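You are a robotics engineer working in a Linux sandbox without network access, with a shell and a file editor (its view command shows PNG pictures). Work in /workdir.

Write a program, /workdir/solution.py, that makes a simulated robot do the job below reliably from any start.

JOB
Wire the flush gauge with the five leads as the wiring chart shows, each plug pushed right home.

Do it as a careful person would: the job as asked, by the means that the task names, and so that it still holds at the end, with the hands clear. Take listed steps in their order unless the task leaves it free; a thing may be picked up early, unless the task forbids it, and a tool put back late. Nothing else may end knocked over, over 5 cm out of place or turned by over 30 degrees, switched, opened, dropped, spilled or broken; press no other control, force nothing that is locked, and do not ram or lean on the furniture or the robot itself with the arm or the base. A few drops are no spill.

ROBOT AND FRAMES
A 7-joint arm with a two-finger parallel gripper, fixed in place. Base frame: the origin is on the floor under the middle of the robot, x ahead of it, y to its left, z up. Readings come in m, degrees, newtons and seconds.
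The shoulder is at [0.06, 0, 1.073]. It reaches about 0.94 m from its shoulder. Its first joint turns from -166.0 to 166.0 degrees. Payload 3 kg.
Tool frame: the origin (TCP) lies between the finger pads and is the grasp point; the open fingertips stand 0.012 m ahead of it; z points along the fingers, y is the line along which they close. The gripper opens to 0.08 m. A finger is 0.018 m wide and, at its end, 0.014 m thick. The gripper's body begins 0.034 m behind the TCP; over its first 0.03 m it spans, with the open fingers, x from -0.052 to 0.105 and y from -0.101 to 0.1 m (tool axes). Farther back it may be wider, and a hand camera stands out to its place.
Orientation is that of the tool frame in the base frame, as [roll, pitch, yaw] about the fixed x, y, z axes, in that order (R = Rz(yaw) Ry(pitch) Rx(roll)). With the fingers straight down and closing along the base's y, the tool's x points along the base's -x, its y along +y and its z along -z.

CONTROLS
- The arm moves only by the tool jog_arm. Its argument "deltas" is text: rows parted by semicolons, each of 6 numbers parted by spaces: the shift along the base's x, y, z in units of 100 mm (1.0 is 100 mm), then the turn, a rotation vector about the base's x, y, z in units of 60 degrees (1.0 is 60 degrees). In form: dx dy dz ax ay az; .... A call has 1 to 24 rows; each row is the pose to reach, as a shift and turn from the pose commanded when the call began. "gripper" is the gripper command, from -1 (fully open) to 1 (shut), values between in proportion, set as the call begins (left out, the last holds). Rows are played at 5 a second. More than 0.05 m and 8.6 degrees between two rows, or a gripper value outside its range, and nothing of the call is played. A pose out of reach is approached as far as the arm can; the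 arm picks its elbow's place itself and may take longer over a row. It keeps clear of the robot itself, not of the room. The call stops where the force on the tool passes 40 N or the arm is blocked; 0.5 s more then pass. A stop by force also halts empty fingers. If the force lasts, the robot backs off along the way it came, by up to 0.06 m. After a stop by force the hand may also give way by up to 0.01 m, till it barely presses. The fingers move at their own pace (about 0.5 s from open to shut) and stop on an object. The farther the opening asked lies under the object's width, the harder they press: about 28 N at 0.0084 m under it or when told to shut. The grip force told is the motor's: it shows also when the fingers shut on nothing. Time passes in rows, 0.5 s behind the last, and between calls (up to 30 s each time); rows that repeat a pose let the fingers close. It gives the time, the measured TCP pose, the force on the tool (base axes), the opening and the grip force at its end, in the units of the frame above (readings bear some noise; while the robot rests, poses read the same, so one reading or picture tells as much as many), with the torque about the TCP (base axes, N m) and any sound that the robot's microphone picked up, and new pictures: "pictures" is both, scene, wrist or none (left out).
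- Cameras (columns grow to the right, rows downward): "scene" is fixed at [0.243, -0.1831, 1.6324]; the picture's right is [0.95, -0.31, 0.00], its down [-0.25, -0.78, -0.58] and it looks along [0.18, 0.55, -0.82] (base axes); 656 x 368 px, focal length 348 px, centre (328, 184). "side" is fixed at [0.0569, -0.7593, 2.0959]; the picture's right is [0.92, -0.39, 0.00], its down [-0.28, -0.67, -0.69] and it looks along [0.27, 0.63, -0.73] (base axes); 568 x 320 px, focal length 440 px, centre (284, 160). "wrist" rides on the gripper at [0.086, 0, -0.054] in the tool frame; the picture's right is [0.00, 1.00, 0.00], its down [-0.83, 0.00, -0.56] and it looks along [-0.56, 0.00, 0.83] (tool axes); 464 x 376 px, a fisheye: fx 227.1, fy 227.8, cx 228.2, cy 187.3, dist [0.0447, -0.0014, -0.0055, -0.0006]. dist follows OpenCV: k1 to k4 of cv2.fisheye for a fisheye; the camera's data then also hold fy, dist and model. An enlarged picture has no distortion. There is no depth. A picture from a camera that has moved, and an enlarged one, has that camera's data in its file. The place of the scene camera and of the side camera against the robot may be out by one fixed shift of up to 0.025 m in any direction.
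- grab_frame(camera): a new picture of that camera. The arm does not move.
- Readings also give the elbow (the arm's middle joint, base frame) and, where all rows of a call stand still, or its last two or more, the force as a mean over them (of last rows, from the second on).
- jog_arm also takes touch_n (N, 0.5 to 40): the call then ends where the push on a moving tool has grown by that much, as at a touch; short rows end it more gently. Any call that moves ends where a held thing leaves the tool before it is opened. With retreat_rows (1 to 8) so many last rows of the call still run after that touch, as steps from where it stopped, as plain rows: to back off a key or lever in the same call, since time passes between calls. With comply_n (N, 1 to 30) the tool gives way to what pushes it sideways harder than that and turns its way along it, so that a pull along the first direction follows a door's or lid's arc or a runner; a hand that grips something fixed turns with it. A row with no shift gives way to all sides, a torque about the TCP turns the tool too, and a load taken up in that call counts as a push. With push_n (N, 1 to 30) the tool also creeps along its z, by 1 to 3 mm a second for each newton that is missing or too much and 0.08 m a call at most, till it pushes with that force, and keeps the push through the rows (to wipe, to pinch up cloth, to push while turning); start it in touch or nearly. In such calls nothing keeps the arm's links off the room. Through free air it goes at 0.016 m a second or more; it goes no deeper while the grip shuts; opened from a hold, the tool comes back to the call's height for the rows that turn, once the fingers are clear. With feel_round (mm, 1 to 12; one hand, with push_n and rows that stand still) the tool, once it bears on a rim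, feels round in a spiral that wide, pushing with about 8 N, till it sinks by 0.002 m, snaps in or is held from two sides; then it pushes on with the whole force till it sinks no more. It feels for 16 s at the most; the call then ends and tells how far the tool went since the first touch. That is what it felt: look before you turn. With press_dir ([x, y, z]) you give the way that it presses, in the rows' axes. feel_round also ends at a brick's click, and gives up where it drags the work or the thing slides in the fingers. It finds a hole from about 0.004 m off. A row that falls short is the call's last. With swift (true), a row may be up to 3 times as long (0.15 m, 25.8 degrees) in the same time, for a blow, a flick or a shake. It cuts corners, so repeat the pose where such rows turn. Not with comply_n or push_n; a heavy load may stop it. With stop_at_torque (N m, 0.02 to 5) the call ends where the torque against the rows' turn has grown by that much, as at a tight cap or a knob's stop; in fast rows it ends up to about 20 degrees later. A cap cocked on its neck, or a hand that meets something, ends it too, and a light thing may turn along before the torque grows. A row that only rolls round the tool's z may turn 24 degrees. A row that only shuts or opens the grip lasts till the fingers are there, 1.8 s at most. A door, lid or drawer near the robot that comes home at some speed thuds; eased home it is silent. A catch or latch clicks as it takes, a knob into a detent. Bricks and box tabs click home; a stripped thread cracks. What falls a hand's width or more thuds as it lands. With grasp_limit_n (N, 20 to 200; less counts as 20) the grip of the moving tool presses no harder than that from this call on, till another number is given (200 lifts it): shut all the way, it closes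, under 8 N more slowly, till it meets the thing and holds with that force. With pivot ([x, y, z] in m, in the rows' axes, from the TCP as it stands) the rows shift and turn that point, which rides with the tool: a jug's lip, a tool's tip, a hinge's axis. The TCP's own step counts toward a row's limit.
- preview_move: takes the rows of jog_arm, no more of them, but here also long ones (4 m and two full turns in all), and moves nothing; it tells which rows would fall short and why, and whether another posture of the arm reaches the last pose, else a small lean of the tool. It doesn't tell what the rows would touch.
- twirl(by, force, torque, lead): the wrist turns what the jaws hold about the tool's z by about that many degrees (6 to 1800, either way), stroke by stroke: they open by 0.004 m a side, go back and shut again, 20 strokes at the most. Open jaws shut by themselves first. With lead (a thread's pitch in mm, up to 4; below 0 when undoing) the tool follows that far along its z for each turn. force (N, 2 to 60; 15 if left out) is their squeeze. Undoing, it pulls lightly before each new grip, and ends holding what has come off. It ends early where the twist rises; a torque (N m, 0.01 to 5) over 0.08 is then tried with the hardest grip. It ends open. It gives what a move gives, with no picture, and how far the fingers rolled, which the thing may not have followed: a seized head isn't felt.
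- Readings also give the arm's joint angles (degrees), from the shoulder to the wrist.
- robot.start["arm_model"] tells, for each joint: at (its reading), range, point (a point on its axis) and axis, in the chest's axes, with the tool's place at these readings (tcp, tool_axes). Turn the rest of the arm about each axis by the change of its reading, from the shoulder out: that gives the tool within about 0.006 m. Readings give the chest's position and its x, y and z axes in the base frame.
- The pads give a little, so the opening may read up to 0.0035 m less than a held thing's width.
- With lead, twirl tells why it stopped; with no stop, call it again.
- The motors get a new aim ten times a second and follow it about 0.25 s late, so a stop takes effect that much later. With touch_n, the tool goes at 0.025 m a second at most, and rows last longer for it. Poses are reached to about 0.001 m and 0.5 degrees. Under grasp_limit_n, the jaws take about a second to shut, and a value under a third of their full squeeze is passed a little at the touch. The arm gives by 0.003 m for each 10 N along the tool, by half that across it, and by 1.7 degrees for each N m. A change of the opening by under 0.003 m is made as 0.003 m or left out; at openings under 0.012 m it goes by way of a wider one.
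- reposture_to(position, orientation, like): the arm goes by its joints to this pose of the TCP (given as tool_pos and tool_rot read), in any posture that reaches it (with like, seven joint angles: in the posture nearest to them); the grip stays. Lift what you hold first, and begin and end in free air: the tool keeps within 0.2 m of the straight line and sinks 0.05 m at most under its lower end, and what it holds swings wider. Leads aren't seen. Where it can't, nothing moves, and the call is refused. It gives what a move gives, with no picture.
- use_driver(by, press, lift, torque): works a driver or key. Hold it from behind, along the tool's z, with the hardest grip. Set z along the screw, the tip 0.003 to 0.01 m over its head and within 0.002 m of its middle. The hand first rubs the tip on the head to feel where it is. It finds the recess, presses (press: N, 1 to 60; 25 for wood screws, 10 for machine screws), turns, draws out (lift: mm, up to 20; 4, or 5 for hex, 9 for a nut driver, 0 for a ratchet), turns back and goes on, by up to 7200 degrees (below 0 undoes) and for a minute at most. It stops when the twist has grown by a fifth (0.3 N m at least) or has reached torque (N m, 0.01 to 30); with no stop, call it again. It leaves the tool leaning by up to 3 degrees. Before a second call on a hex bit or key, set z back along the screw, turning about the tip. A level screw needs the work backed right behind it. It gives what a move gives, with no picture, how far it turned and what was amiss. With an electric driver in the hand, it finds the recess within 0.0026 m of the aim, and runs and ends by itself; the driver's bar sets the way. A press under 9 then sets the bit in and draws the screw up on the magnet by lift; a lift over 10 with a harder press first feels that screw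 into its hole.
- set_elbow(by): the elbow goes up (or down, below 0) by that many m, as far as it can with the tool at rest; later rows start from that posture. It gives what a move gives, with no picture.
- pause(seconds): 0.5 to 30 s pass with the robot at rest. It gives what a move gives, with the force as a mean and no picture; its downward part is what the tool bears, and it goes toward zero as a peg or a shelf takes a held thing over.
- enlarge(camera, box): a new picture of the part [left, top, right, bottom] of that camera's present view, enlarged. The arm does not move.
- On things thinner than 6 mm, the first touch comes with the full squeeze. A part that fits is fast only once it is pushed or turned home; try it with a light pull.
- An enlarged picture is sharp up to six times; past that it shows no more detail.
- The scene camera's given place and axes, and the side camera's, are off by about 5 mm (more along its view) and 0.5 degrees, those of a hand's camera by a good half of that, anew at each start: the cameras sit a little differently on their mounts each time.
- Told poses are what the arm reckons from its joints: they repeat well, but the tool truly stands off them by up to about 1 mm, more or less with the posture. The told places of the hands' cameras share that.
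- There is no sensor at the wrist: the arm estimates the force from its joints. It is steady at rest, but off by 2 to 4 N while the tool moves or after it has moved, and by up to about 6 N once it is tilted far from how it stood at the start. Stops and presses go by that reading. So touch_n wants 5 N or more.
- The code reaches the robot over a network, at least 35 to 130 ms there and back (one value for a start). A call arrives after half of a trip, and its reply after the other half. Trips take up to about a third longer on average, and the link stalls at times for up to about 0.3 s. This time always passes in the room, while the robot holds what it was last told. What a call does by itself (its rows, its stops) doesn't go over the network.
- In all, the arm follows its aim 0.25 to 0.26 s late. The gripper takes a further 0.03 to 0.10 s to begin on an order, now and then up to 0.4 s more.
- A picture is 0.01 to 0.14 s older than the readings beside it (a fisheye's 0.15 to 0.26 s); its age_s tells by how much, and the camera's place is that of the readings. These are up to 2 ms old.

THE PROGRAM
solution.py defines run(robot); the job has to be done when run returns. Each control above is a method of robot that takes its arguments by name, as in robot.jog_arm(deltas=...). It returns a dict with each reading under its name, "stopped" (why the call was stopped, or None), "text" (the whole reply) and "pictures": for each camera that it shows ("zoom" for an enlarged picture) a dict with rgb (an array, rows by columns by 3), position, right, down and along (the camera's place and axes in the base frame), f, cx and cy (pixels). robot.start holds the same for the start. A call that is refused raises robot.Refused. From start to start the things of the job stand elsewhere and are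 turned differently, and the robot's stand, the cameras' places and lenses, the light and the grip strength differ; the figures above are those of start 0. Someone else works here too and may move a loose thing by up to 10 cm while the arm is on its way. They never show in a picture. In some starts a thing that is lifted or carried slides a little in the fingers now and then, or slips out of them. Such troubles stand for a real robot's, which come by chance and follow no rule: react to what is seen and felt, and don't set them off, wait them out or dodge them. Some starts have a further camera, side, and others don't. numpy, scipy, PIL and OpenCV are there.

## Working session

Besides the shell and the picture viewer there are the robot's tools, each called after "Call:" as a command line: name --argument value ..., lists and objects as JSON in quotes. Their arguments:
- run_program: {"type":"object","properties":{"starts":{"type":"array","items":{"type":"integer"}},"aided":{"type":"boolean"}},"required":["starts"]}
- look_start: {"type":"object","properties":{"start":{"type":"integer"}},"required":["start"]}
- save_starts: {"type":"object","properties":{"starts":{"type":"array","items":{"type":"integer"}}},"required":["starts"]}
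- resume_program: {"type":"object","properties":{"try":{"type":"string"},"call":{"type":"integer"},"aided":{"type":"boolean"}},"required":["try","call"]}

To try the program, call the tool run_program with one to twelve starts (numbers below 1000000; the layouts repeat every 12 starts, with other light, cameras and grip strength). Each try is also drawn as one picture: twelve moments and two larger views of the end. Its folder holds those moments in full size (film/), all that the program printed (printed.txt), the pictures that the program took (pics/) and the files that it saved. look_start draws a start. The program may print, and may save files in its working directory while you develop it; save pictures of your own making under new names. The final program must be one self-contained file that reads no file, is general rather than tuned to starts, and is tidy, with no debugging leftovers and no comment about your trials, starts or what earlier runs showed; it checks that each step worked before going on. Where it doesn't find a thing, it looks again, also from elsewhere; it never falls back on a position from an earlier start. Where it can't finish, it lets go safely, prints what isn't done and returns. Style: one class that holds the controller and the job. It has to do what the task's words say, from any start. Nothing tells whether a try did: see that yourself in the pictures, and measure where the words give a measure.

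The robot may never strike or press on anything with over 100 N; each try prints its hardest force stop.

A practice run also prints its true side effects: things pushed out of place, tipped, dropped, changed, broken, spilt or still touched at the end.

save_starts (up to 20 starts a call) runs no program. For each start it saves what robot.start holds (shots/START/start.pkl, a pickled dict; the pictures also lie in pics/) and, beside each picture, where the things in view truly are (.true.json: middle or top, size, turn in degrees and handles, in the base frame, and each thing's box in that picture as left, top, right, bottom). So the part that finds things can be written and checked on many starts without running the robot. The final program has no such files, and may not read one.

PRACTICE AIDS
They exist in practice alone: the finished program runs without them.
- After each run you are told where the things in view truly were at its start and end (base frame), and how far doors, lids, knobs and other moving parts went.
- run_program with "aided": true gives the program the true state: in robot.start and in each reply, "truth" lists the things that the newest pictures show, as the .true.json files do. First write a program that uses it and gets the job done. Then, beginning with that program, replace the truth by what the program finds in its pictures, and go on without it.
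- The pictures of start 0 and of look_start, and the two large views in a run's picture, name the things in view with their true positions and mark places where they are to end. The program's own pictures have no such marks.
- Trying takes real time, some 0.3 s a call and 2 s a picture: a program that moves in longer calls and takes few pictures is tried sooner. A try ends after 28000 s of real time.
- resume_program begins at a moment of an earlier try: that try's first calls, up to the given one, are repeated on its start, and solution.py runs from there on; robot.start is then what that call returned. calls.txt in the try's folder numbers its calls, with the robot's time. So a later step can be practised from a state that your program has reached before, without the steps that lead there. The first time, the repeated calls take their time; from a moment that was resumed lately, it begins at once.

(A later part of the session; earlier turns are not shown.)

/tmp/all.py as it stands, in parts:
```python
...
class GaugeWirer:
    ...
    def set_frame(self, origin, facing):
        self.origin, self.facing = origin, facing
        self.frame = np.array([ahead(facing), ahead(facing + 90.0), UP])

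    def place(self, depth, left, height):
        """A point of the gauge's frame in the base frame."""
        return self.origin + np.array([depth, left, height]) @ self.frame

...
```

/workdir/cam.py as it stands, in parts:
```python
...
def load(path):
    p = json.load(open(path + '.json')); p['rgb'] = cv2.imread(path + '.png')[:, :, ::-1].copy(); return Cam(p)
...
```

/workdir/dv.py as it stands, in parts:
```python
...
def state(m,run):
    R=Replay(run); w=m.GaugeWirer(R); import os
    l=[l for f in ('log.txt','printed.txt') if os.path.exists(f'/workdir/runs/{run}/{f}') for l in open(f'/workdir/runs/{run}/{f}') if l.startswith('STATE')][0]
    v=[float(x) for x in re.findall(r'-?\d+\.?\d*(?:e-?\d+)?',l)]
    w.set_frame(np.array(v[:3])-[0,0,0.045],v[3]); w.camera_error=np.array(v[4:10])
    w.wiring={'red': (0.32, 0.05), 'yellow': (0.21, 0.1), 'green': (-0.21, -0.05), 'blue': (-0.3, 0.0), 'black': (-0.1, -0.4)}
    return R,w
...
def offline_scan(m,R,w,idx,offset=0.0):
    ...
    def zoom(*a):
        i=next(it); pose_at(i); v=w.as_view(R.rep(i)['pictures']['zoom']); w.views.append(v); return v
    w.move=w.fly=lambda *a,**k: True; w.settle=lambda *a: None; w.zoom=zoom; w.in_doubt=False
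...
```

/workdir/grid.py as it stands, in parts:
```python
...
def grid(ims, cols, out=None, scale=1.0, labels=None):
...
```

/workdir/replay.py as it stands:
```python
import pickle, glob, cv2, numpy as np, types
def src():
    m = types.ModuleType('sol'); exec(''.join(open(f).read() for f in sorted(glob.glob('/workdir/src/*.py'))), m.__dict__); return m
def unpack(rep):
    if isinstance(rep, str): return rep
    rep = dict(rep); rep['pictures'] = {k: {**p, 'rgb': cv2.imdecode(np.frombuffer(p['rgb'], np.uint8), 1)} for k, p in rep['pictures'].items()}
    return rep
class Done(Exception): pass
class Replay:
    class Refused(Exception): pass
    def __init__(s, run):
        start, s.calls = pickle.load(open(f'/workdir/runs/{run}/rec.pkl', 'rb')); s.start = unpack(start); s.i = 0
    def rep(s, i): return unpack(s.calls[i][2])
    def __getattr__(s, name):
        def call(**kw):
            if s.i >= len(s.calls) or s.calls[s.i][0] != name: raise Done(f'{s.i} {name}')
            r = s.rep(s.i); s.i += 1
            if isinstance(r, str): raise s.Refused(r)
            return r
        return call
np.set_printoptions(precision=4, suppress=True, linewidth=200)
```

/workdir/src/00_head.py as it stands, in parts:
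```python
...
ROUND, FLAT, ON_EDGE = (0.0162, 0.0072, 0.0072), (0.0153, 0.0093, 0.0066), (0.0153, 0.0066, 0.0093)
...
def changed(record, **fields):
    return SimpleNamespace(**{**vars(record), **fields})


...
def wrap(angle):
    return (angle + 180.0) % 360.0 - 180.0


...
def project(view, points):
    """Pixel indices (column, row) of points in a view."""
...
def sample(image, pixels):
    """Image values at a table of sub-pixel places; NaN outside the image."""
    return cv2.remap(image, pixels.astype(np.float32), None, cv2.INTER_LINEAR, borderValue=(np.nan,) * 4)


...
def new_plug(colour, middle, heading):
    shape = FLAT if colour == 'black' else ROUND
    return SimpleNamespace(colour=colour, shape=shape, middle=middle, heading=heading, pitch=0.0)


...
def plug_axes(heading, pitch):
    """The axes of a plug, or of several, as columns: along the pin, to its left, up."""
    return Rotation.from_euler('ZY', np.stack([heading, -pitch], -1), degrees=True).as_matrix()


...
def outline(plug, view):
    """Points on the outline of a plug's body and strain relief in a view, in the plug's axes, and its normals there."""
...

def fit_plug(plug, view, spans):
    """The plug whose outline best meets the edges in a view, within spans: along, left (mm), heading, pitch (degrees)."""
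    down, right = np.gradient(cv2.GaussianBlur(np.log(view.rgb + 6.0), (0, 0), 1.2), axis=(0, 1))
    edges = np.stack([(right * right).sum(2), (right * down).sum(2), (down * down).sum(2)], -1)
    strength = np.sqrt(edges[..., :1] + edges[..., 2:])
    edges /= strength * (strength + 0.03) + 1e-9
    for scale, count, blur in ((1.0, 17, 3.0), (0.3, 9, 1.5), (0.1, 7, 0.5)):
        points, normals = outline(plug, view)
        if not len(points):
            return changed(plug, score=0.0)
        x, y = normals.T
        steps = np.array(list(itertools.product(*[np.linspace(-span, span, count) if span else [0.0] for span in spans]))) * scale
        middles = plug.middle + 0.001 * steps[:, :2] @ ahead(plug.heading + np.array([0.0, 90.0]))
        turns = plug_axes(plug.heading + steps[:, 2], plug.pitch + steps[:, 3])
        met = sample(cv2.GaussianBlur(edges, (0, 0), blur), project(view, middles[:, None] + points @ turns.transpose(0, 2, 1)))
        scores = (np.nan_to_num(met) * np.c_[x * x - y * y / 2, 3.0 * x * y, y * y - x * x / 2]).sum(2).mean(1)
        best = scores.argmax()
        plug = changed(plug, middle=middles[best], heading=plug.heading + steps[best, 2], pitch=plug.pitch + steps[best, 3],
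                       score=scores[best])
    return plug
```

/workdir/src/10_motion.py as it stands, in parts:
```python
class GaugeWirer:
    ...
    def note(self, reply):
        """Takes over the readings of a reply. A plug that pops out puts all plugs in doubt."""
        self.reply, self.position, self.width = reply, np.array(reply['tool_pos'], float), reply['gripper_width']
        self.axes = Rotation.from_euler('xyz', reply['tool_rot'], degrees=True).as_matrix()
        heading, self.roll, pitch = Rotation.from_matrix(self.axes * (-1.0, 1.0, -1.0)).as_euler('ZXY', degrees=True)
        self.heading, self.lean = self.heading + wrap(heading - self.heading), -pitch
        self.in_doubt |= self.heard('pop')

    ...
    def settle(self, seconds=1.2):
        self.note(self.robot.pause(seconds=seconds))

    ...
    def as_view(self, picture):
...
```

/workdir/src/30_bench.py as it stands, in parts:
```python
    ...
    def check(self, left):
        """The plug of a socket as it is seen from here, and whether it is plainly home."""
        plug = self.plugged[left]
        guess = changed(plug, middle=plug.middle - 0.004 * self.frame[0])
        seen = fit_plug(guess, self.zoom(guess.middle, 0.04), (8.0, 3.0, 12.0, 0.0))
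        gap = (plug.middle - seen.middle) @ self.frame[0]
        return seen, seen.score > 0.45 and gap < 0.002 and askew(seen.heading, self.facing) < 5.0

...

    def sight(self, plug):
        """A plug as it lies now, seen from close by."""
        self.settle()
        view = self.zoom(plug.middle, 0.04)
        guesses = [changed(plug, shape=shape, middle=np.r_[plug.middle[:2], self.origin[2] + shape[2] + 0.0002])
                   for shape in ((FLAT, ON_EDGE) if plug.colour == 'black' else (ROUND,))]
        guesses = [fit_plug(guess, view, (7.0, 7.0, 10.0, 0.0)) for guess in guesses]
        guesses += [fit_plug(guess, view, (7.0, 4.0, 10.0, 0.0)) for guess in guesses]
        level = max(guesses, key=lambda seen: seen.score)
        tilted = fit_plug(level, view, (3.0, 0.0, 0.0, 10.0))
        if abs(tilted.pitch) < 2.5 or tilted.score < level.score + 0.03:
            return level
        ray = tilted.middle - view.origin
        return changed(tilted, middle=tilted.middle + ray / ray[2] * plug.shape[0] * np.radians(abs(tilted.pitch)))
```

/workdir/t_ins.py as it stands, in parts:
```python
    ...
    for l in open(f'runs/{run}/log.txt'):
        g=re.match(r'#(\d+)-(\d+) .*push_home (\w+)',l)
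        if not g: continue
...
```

```bash
cd /workdir && grep -h " check <" runs/02[34]*/log.txt | grep -v "s0\.[0-4]" | sed 's/.*check //; s/ p0.0//' | sort | awk '{printf "%s %s %s %s %s | ", $1,$2,$3,$4,$6; if (NR%3==0) print ""}'; echo; grep -h " sight " runs/019_start0/log.txt | head -2;  grep -h " sight " runs/023_start0/log.txt | head -2; cat grid.py
```

```text
<black(-16.4,-100.3,45.0) h0.1 s0.75> True bla(-18,-100,46) | <black(-16.4,-100.5,45.0) h-0.0 s0.75> True bla(-18,-100,46) | <black(-16.4,-401.3,45.0) h-1.9 s0.57> True bla(-18,-400,46) | 
<black(-16.7,-401.0,45.0) h-0.3 s0.73> True bla(-18,-400,46) | <black(-16.8,-400.0,45.0) h-0.1 s0.59> True bla(-18,-400,46) | <black(-16.9,-401.3,45.0) h-1.3 s0.59> True bla(-18,-400,46) | 
<black(-17.0,-100.5,45.0) h1.4 s0.78> True bla(-18,-100,45) | <black(-17.1,-99.9,45.0) h0.4 s0.79> True bla(-19,-99,44) | <black(-17.4,-399.9,45.0) h-2.8 s0.65> True bla(-19,-398,45) | 
<black(-17.6,-398.7,45.0) h-0.1 s0.51> True bla(-19,-398,45) | <black(-17.7,-399.0,45.0) h-0.9 s0.74> True bla(-19,-398,45) | <black(-17.7,-400.1,45.0) h-2.5 s0.62> True bla(-19,-398,45) | 
<black(-17.8,-99.9,45.0) h-0.0 s0.75> False bla(-19,-99,44) | <blue(-15.6,-300.6,45.0) h0.1 s0.81> True blu(-17,-300,46) | <blue(-15.7,-0.6,45.0) h0.1 s0.78> True blu(-17,-0,46) | 
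<blue(-15.7,-0.8,45.0) h-0.3 s0.78> True blu(-17,-0,46) | <blue(-15.7,-0.8,45.0) h0.5 s0.78> True blu(-17,-0,46) | <blue(-15.9,-300.7,45.0) h0.1 s0.81> True blu(-17,-300,46) | 
<blue(-16.0,-300.7,45.0) h0.1 s0.80> True blu(-17,-300,46) | <blue(-16.3,-299.6,45.0) h-0.0 s0.77> True blu(-18,-299,45) | <blue(-16.6,-0.1,45.0) h0.4 s0.79> True blu(-18,1,45) | 
<blue(-16.6,-0.4,45.0) h1.0 s0.78> True blu(-19,-0,45) | <blue(-16.6,-299.8,45.0) h-0.0 s0.80> True blu(-18,-299,45) | <blue(-16.6,-300.1,45.0) h-0.1 s0.80> True blu(-17,-300,45) | 
<blue(-16.8,-0.4,45.0) h0.4 s0.79> True blu(-18,1,45) | <green(-15.3,-50.9,45.0) h-0.3 s0.78> True gre(-17,-50,46) | <green(-15.6,-210.6,45.0) h0.1 s0.80> True gre(-17,-210,46) | 
<green(-15.7,-50.8,45.0) h0.1 s0.79> True gre(-17,-50,46) | <green(-15.8,-210.8,45.0) h-0.3 s0.81> True gre(-17,-210,46) | <green(-15.9,-50.6,45.0) h0.1 s0.77> True gre(-17,-50,46) | 
<green(-16.0,-211.0,45.0) h-0.3 s0.81> True gre(-17,-210,46) | <green(-16.3,-209.0,45.0) h-1.1 s0.82> True gre(-19,-208,46) | <green(-16.3,-210.1,45.0) h0.9 s0.81> True gre(-18,-209,46) | 
<green(-16.3,-210.3,45.0) h0.9 s0.81> True gre(-18,-209,46) | <green(-16.3,-50.2,45.0) h0.3 s0.76> True gre(-17,-50,45) | <green(-16.6,-209.4,45.0) h-0.6 s0.81> True gre(-19,-208,46) | 
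<green(-16.6,-209.9,45.0) h-0.1 s0.80> True gre(-17,-210,45) | <green(-16.8,-50.3,45.0) h0.4 s0.76> True gre(-18,-49,44) | <green(-17.0,-50.4,45.0) h0.4 s0.77> True gre(-18,-49,44) | 
<green(-19.6,-50.9,45.0) h2.1 s0.77> False gre(-22,-50,45) | <green(-19.9,-49.4,45.0) h-1.5 s0.74> False gre(-22,-48,45) | <red(-15.3,319.3,45.0) h0.4 s0.80> True red(-18,320,46) | 
<red(-15.3,319.4,45.0) h0.1 s0.81> True red(-18,320,46) | <red(-15.4,49.2,45.0) h0.6 s0.80> True red(-17,50,46) | <red(-15.6,49.4,45.0) h0.1 s0.80> True red(-17,50,46) | 
<red(-16.6,319.8,45.0) h-0.0 s0.83> True red(-18,321,45) | <red(-16.6,320.1,45.0) h0.4 s0.81> True red(-18,321,45) | <red(-16.6,50.1,45.0) h-0.0 s0.80> True red(-18,51,45) | 
<red(-16.6,50.2,45.0) h-0.0 s0.80> True red(-18,51,45) | <red(-16.7,50.5,45.0) h0.4 s0.82> True red(-19,50,46) | <red(-16.9,320.2,45.0) h-0.0 s0.83> True red(-18,321,45) | 
<red(-17.0,320.0,45.0) h-0.0 s0.82> True red(-18,321,45) | <red(-17.0,51.0,45.0) h-0.7 s0.80> True red(-20,52,44) | <red(-18.0,320.2,45.0) h-1.6 s0.76> True red(-19,321,44) | 
<yellow(-15.0,99.1,45.0) h0.9 s0.78> True yel(-18,100,47) | <yellow(-15.3,209.3,45.0) h-0.3 s0.84> True yel(-18,210,46) | <yellow(-15.6,209.4,45.0) h-0.3 s0.84> True yel(-18,210,46) | 
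<yellow(-16.3,209.8,45.0) h-0.4 s0.84> True yel(-18,211,45) | <yellow(-16.6,210.2,45.0) h-0.0 s0.83> True yel(-18,211,45) | <yellow(-16.6,210.4,45.0) h-0.5 s0.83> True yel(-19,210,45) | 
<yellow(-16.7,100.1,45.0) h-0.0 s0.82> True yel(-18,101,45) | <yellow(-16.7,100.1,45.0) h-0.5 s0.82> True yel(-18,100,45) | <yellow(-16.7,210.0,45.0) h-0.0 s0.84> True yel(-19,211,44) | 
<yellow(-16.7,210.0,45.0) h-0.4 s0.84> True yel(-19,211,44) | <yellow(-19.7,99.1,45.0) h1.0 s0.74> False yel(-22,101,45) | <yellow(-20.0,99.3,45.0) h0.6 s0.81> False yel(-22,101,45) | 

#44-46 t75 cpu0.7 sight <black(-23.5,255.6,6.8) h83.4 p0.0 s0.79> from <black(-22.0,258.0,7.2) h80.1 p0.0 s0.85> TRUE bla(-23,255,6) h83 t90
#71-73 t125 cpu1.0 sight <black(-152.5,276.4,6.8) h91.1 p0.0 s0.77> from <black(-151.0,277.0,7.2) h90.1 p0.0 s0.89> TRUE bla(-151,276,6) h91 t90
#44-46 t75 cpu0.6 sight <green(-104.2,-430.1,7.4) h-89.1 p0.0 s0.63> from <green(-104.0,-430.0,7.2) h-89.9 p0.0 s0.96> TRUE gre(-103,-428,8) h-89 t90
#71-73 t127 cpu0.3 sight <blue(-43.0,-437.4,7.4) h-80.1 p0.0 s0.67> from <blue(-43.0,-437.0,7.2) h-79.9 p0.0 s0.93> TRUE blu(-42,-434,9) h-80 t90
import sys, cv2, numpy as np
def grid(ims, cols, out=None, scale=1.0, labels=None):
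    ims=[cv2.imread(i) if isinstance(i,str) else i for i in ims]
    if scale!=1: ims=[cv2.resize(i,None,fx=scale,fy=scale,interpolation=cv2.INTER_CUBIC) for i in ims]
    H=max(i.shape[0] for i in ims); W=max(i.shape[1] for i in ims)
    ims=[cv2.copyMakeBorder(i if i.ndim==3 else cv2.cvtColor(i,cv2.COLOR_GRAY2BGR),0,H-i.shape[0]+2,0,W-i.shape[1]+2,0) for i in ims]
    if labels:
        for i,l in zip(ims,labels): cv2.putText(i,str(l),(3,14),0,0.5,(255,0,255),1)
    while len(ims)%cols: ims.append(np.zeros_like(ims[0]))
    g=np.vstack([np.hstack(ims[r:r+cols]) for r in range(0,len(ims),cols)])
    if out: cv2.imwrite(out,g)
    return g
if __name__=='__main__':
    import os
    grid(sys.argv[4:],int(sys.argv[2]),sys.argv[1],float(sys.argv[3]),[os.path.basename(f)[:-4] for f in sys.argv[4:]])
```

```bash
cd /workdir && cp -r src old/v3 && cat > mk_sights.py <<'EOF'
"""collects (view, guess, truth) of every logged sight into sights.pkl"""
from dv import *; import glob,os,re,pickle
m=src(); out=pickle.load(open('sights.pkl','rb')) if os.path.exists('sights.pkl') else {}
for f in sorted(glob.glob('runs/0*/log.txt')):
    run=f.split('/')[1]; L=[l for l in open(f) if ' sight ' in l and 'TRUE' in l]
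    if not L or any(k[0]==run for k in out) or not os.path.exists(f'runs/{run}/rec.pkl'): continue
    try: R,w=state(m,run)
    except Exception as e: print(run,'skip',e); continue
    for l in L:
        a,b=map(int,re.match(r'#(\d+)-(\d+)',l).groups())
        g=re.search(r'from <(\w+)\|?\(([-\d.]+),([-\d.]+),([-\d.]+)\) h([-\d.]+)',l)
        i=b-1
        if R.calls[i][0]!='enlarge': continue
        w.note(R.calls[i-1][2]); rep=R.rep(i); v=w.as_view(rep['pictures']['zoom'])
        mid=w.place(*[float(x)/1000 for x in g.groups()[1:4]])
        T=[t for t in rep['truth'] if 'plug' in t['name'] and g.group(1) in t['name']]
        if not T: continue
        t=min(T,key=lambda t:np.linalg.norm(t['centre']-mid))
        v.rgb=v.rgb.astype(np.uint8)
        out[run,i]=dict(view=v,colour=g.group(1),mid=mid,heading=float(g.group(5)),truth=t,origin=w.origin,facing=w.facing)
pickle.dump(out,open('sights.pkl','wb')); print(len(out))
EOF
python mk_sights.py; python - <<'EOF'
import pickle,numpy as np
S=pickle.load(open('/workdir/sights.pkl','rb'))
print(next(iter(S.values()))['truth'])
for k,s in S.items():
    t=s['truth']
    if abs(t['tilt']-90)>3 or t['centre'][2]>0.7495: print(k,s['colour'],t['centre'],t['tilt'],t['yaw'],t.get('size'), round(np.linalg.norm((s['mid']-t['centre'])[:2])*1000))
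EOF
```

```text
195
{'name': 'black plug', 'centre': [0.53, 0.645, 0.746], 'size': [0.019, 0.013, 0.055], 'yaw': -7.0, 'tilt': 90, 'foot_top_z': [0.74, 0.753]}
('019_start1', 248) black [0.432, 0.688, 0.75] 78 -27.0 [0.019, 0.013, 0.055] 9
('022_start0', 118) green [0.446, 0.207, 0.75] 83 -40.0 [0.015, 0.015, 0.056] 2
('023_start0', 242) red [0.345, 0.281, 0.75] 83 130.0 [0.015, 0.015, 0.056] 3
('023_start10', 646) black [0.461, 0.389, 0.75] 90 -77.0 [0.019, 0.013, 0.055] 10
('023_start10', 821) black [0.39, 0.233, 0.75] 80 164.0 [0.019, 0.013, 0.055] 9
('023_start10', 877) black [0.297, 0.309, 0.749] 83 82.0 [0.019, 0.013, 0.055] 6
('023_start2', 330) black [0.442, 0.099, 0.752] 92 -115.0 [0.019, 0.013, 0.055] 5
('023_start2', 410) black [0.45, 0.099, 0.748] 84 -102.0 [0.019, 0.013, 0.055] 3
('023_start7', 209) red [0.373, 0.256, 0.75] 84 132.0 [0.015, 0.015, 0.056] 4
('023_start7', 558) yellow [0.457, 0.339, 0.75] 81 -32.0 [0.015, 0.015, 0.056] 3
('023_start7', 711) black [0.467, 0.188, 0.75] 90 -87.0 [0.019, 0.013, 0.055] 7
('023_start7', 731) green [0.427, 0.273, 0.75] 88 -108.0 [0.015, 0.015, 0.056] 6
('023_start7', 751) blue [0.469, 0.256, 0.751] 79 -141.0 [0.015, 0.015, 0.056] 6
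('023_start7', 835) blue [0.398, 0.27, 0.753] 73 148.0 [0.015, 0.015, 0.056] 6
('024_start0', 485) yellow [0.473, 0.416, 0.762] 39 -176.0 [0.015, 0.015, 0.056] 61
('024_start10', 387) black [0.447, 0.188, 0.753] 69 9.0 [0.019, 0.013, 0.055] 1
('024_start10', 407) black [0.447, 0.188, 0.753] 69 9.0 [0.019, 0.013, 0.055] 2
('024_start10', 661) black [0.388, -0.067, 0.753] 84 29.0 [0.019, 0.013, 0.055] 4
('024_start10', 681) black [0.323, 0.268, 0.751] 89 30.0 [0.019, 0.013, 0.055] 2
('024_start10', 704) black [0.389, -0.066, 0.754] 82 29.0 [0.019, 0.013, 0.055] 3
('024_start2', 284) black [0.46, -0.031, 0.75] 89 -109.0 [0.019, 0.013, 0.055] 1
('024_start2', 307) black [0.448, -0.026, 0.75] 89 -112.0 [0.019, 0.013, 0.055] 2
('024_start2', 536) black [0.464, -0.107, 0.75] 78 109.0 [0.019, 0.013, 0.055] 0
('024_start2', 572) black [0.468, -0.122, 0.75] 78 103.0 [0.019, 0.013, 0.055] 3
```

```bash
cd /workdir && python - <<'EOF'
import re
p='src/00_head.py'; s=open(p).read()
i=s.index('def fit_plug(')
s=s[:i]+'''def fit_plug(plug, view, along=0.0, left=0.0, up=0.0, turn=0.0, pitch=0.0):
    """The plug whose outline best meets the edges in a view, within so many mm and degrees of a guess."""
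    down, right = np.gradient(cv2.GaussianBlur(np.log(view.rgb + 6.0), (0, 0), 1.2), axis=(0, 1))
    edges = np.stack([(right * right).sum(2), (right * down).sum(2), (down * down).sum(2)], -1)
    strength = np.sqrt(edges[..., :1] + edges[..., 2:])
    edges /= strength * (strength + 0.03) + 1e-9
    for scale, count, blur in ((1.0, 17, 3.0), (0.3, 9, 1.5), (0.1, 7, 0.5)):
        points, normals = outline(plug, view)
        if not len(points):
            return changed(plug, score=0.0)
        x, y = normals.T
        lines = [np.linspace(-span, span, count if span else 1) * scale for span in (along, left, up, turn, pitch)]
        steps = np.array(list(itertools.product(*lines)))
        middles = plug.middle + 0.001 * steps[:, :3] @ plug_axes(plug.heading, 0.0).T
        turns = plug_axes(plug.heading + steps[:, 3], plug.pitch + steps[:, 4])
        pixels = project(view, middles[:, None] + points @ turns.transpose(0, 2, 1))
        met = np.nan_to_num(sample(cv2.GaussianBlur(edges, (0, 0), blur), pixels))
        scores = (met * np.c_[x * x - y * y / 2, 3.0 * x * y, y * y - x * x / 2]).sum(2).mean(1)
        best = scores.argmax()
        plug = changed(plug, middle=middles[best], heading=plug.heading + steps[best, 3], pitch=plug.pitch + steps[best, 4],
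                       score=scores[best])
    return plug


'''
open(p,'w').write(s)
p='src/30_bench.py'; s=open(p).read()
s=s.replace("(8.0, 3.0, 12.0, 0.0))","along=8.0, left=3.0, turn=12.0)")
i=s.index('    def sight(')
s=s[:i]+'''    def rested(self, plug, view):
        """A plug moved along the line of sight until it rests on the bench."""
        height = self.origin[2] + plug.shape[2] + plug.shape[0] * np.radians(abs(plug.pitch))
        ray = plug.middle - view.origin
        return changed(plug, middle=plug.middle + ray / ray[2] * (height - plug.middle[2]))

    def sight(self, plug):
        """A plug as it lies now, seen from close by. Its cord may lift its tail."""
        self.settle()
        view = self.zoom(plug.middle, 0.04)
        found = []
        for shape, pitch in itertools.product((FLAT, ON_EDGE) if plug.colour == 'black' else (ROUND,), (0.0, -9.0, -18.0)):
            seen = fit_plug(self.rested(changed(plug, shape=shape, pitch=pitch), view), view, along=8.0, left=7.0, turn=10.0)
            seen = self.rested(fit_plug(seen, view, along=3.0, pitch=7.0 if pitch else 0.0), view)
            found.append(fit_plug(seen, view, along=5.0, left=3.0, turn=6.0))
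        return max(found, key=lambda seen: seen.score + 0.02 * (seen.pitch == 0.0))

'''
open(p,'w').write(s)
EOF
cat > t_s.py <<'EOF'
from dv import *; import pickle,time,sys
m=src(); S=pickle.load(open('sights.pkl','rb')); R,w=state(m,'024_start0'); w.settle=lambda *a:None
ims=[]; E=[]; t0=time.process_time()
for k,s in S.items():
    t=s['truth']
    if np.linalg.norm((s['mid']-t['centre'])[:2])>0.02: continue
    odd=abs(t['tilt']-90)>3 or t['centre'][2]>0.7495
    if len(sys.argv)>1 and not odd: continue
    v=m.changed(s['view'],rgb=s['view'].rgb.astype(np.float32)); w.set_frame(s['origin'],s['facing']); w.zoom=lambda *a:v
    p=w.sight(m.new_plug(s['colour'],s['mid'],s['heading']))
    A=m.plug_axes(p.heading,p.pitch); e=(p.middle-0.0015*A[:,0]-t['centre'])@m.plug_axes(p.heading,0.0)*1000
    eh=m.wrap(p.heading-t['yaw']-90); ep=p.pitch-(t['tilt']-90); E.append([*e,eh,ep,p.score])
    bad=abs(e).max()>2.5 or abs(eh)>4 or abs(ep)>4 or p.score<0.55
    if odd or bad: print('BAD' if bad else '   ',k,s['colour'],'|' if p.shape==m.ON_EDGE else '',t['centre'][2],t['tilt'],'err',e.round(1),'%.0f %.0f s%.2f'%(eh,ep,p.score))
    if bad:
        im=v.rgb[...,::-1].astype(np.uint8).copy()
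        for q in m.project(v,p.middle+m.outline(p,v)[0]@A.T): cv2.circle(im,tuple(q.round().astype(int)),1,(255,0,255),-1)
        cv2.putText(im,'%s %d'%k,(5,20),0,0.6,(255,255,255),2); ims.append(cv2.resize(im,(380,380)))
E=np.array(E); print(len(E),'median',np.median(E,0),'p90',np.percentile(abs(E),90,axis=0),'cpu/call %.2f'%((time.process_time()-t0)/len(E)))
if ims: grid(ims[:12],4,'v/a.png')
EOF
python t_s.py
```

```text
BAD ('019_start0', 318) black  0.746 90 err [-1.4 -0.2  0.6] -180 0 s0.84
BAD ('019_start0', 369) black  0.746 90 err [ 0.6 -1.   0.6] 180 0 s0.78
BAD ('019_start0', 396) black  0.746 90 err [ 0.1 -0.5  0.6] -180 0 s0.79
BAD ('019_start0', 451) black  0.746 90 err [ 0.9 -0.1  0.6] -180 0 s0.80
    ('019_start1', 248) black  0.75 78 err [-0.3 -1.1 -0.5] 0 -1 s0.81
BAD ('021_start0', 18) black  0.746 90 err [ 0.8 -0.2  0.6] -180 0 s0.81
BAD ('021_start0', 72) black  0.746 90 err [ 0.7 -0.   0.6] 180 0 s0.81
BAD ('021_start0', 105) black  0.746 90 err [ 1.1 -0.3  0.6] -180 0 s0.79
    ('022_start0', 118) green  0.75 83 err [-0.7  0.  -0.5] -4 -0 s0.72
BAD ('022_start0', 151) black  0.746 90 err [-1.   0.   0.6] 180 0 s0.78
    ('023_start0', 242) red  0.75 83 err [ 0.9 -0.6 -1.6] 3 0 s0.75
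BAD ('023_start10', 127) yellow  0.748 90 err [-0.5 -0.7 -1.6] -180 0 s0.61
BAD ('023_start10', 251) yellow  0.748 90 err [ 1.3  1.2 -1.6] -180 0 s0.81
BAD ('023_start10', 339) black  0.746 90 err [-2.7  1.2  2.6] -179 -10 s0.58
BAD ('023_start10', 363) black  0.746 90 err [-3.   0.6 -0.2] -180 0 s0.60
BAD ('023_start10', 392) yellow  0.748 90 err [ 1.1 -0.9 -1.6] 180 0 s0.76
BAD ('023_start10', 500) red  0.748 90 err [ 3.1 -0.3 -1.6] -0 0 s0.77
BAD ('023_start10', 559) green  0.747 90 err [ 0.4  1.6 -0.6] -180 0 s0.65
BAD ('023_start10', 646) black | 0.75 90 err [-4.3  0.4  3.7] 20 -18 s0.52
BAD ('023_start10', 728) yellow  0.748 90 err [ 0.3  1.1 -1.6] -180 0 s0.70
BAD ('023_start10', 783) black  0.746 90 err [-0.1  1.6 -0.2] -179 0 s0.80
    ('023_start10', 821) black  0.75 80 err [-1.  -1.6 -1.1] -0 -1 s0.78
    ('023_start10', 877) black  0.749 83 err [ 1.3  1.1 -0.9] -0 -1 s0.83
BAD ('023_start2', 330) black  0.752 92 err [ 5.   1.1 -5.3] 1 -2 s0.61
    ('023_start2', 410) black  0.748 84 err [ 0.  -0.4  0.6] -0 -0 s0.74
    ('023_start7', 209) red  0.75 84 err [ 0.9  0.5 -1.4] 3 -0 s0.73
BAD ('023_start7', 407) green  0.748 90 err [ 1.1  0.7 -1.4] 179 0 s0.71
BAD ('023_start7', 558) yellow  0.75 81 err [ 0.1 -0.8 -0.7] -12 0 s0.76
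BAD ('023_start7', 658) black  0.749 90 err [ 6.1 -2.  -3. ] -2 0 s0.49
BAD ('023_start7', 678) black  0.749 90 err [ 6.8 -2.2 -3. ] -1 0 s0.51
BAD ('023_start7', 711) black  0.75 90 err [ 2.5 -1.8 -4. ] -2 0 s0.50
BAD ('023_start7', 731) green  0.75 88 err [ 2.6 -0.7  2.4] -0 -17 s0.55
BAD ('023_start7', 751) blue  0.751 79 err [0.7 0.1 0.9] 0 -6 s0.65
BAD ('023_start7', 835) blue  0.753 73 err [ 1.1 -0.2 -1.3] 17 0 s0.75
BAD ('024_start0', 505) yellow  0.748 90 err [-0.4  0.6 -1.7] 180 0 s0.77
BAD ('024_start0', 569) red  0.748 90 err [-0.6  0.5 -1.7] -180 0 s0.75
BAD ('024_start0', 603) red  0.748 90 err [-0.2 -0.9 -1.7] -180 0 s0.75
BAD ('024_start10', 210) black | 0.749 90 err [ 2.4  0.7 -0.5] 170 0 s0.78
BAD ('024_start10', 329) black | 0.749 90 err [ 2.3  1.4 -0.5] 176 0 s0.78
    ('024_start10', 387) black  0.753 69 err [-0.1  1.8 -0.9] 0 -0 s0.78
    ('024_start10', 407) black  0.753 69 err [ 0.1  1.9 -1. ] 0 -0 s0.78
BAD ('024_start10', 448) black | 0.749 90 err [-0.2  0.2 -0.5] 64 0 s0.73
BAD ('024_start10', 534) black | 0.749 90 err [-0.2  1.1 -0.5] -18 0 s0.74
BAD ('024_start10', 557) black | 0.749 90 err [-0.8 -0.2 -0.5] 53 0 s0.75
BAD ('024_start10', 580) black | 0.749 90 err [ 0.3 -0.2 -0.5] 51 0 s0.77
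BAD ('024_start10', 603) black | 0.749 90 err [ 0.3  0.7 -0.5] -18 0 s0.71
BAD ('024_start10', 661) black | 0.753 84 err [-0.2 -2.1 -4.5] -7 6 s0.39
BAD ('024_start10', 681) black | 0.751 89 err [ 2.5  2.8 -0.3] 6 -7 s0.62
BAD ('024_start10', 704) black | 0.754 82 err [-11.7  -2.4  -5.5] -5 8 s0.41
BAD ('024_start2', 284) black | 0.75 89 err [ 0.9  0.2 -0.4] -90 1 s0.81
BAD ('024_start2', 307) black | 0.75 89 err [ 1.2  0.1 -0.4] -90 1 s0.80
BAD ('024_start2', 427) black  0.746 90 err [-0.9  0.1  0.9] 180 0 s0.79
BAD ('024_start2', 461) black  0.747 93 err [-4.3  0.4 -0.1] -179 -3 s0.60
BAD ('024_start2', 481) black  0.747 93 err [ 4.3  1.  -0. ] 179 -3 s0.65
BAD ('024_start2', 501) black  0.747 93 err [4.  0.9 5.4] -180 -22 s0.71
BAD ('024_start2', 536) black  0.75 78 err [-0.6 -0.2  0.3] -180 0 s0.76
BAD ('024_start2', 572) black  0.75 78 err [-0.5 -0.7  0.4] 179 0 s0.76
194 median [ 0.2445 -0.1652 -0.689   0.      0.      0.7609] p90 [  1.7289   1.5592   1.691  179.4967   0.9425   0.81  ] cpu/call 1.54
```

```bash
cd /workdir && sed -i 's/bad=abs(e).max()>2.5 or abs(eh)>4 or abs(ep)>4 or p.score<0.55/bad=abs(e).max()>2.9 or abs(ep)>4 or p.score<0.55/' t_s.py && sed -i 's/ims\[:12\],4/ims[:16],4/; s/(380,380)/(330,330)/' t_s.py && python t_s.py | grep BAD | wc -l
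```

```text
16
```

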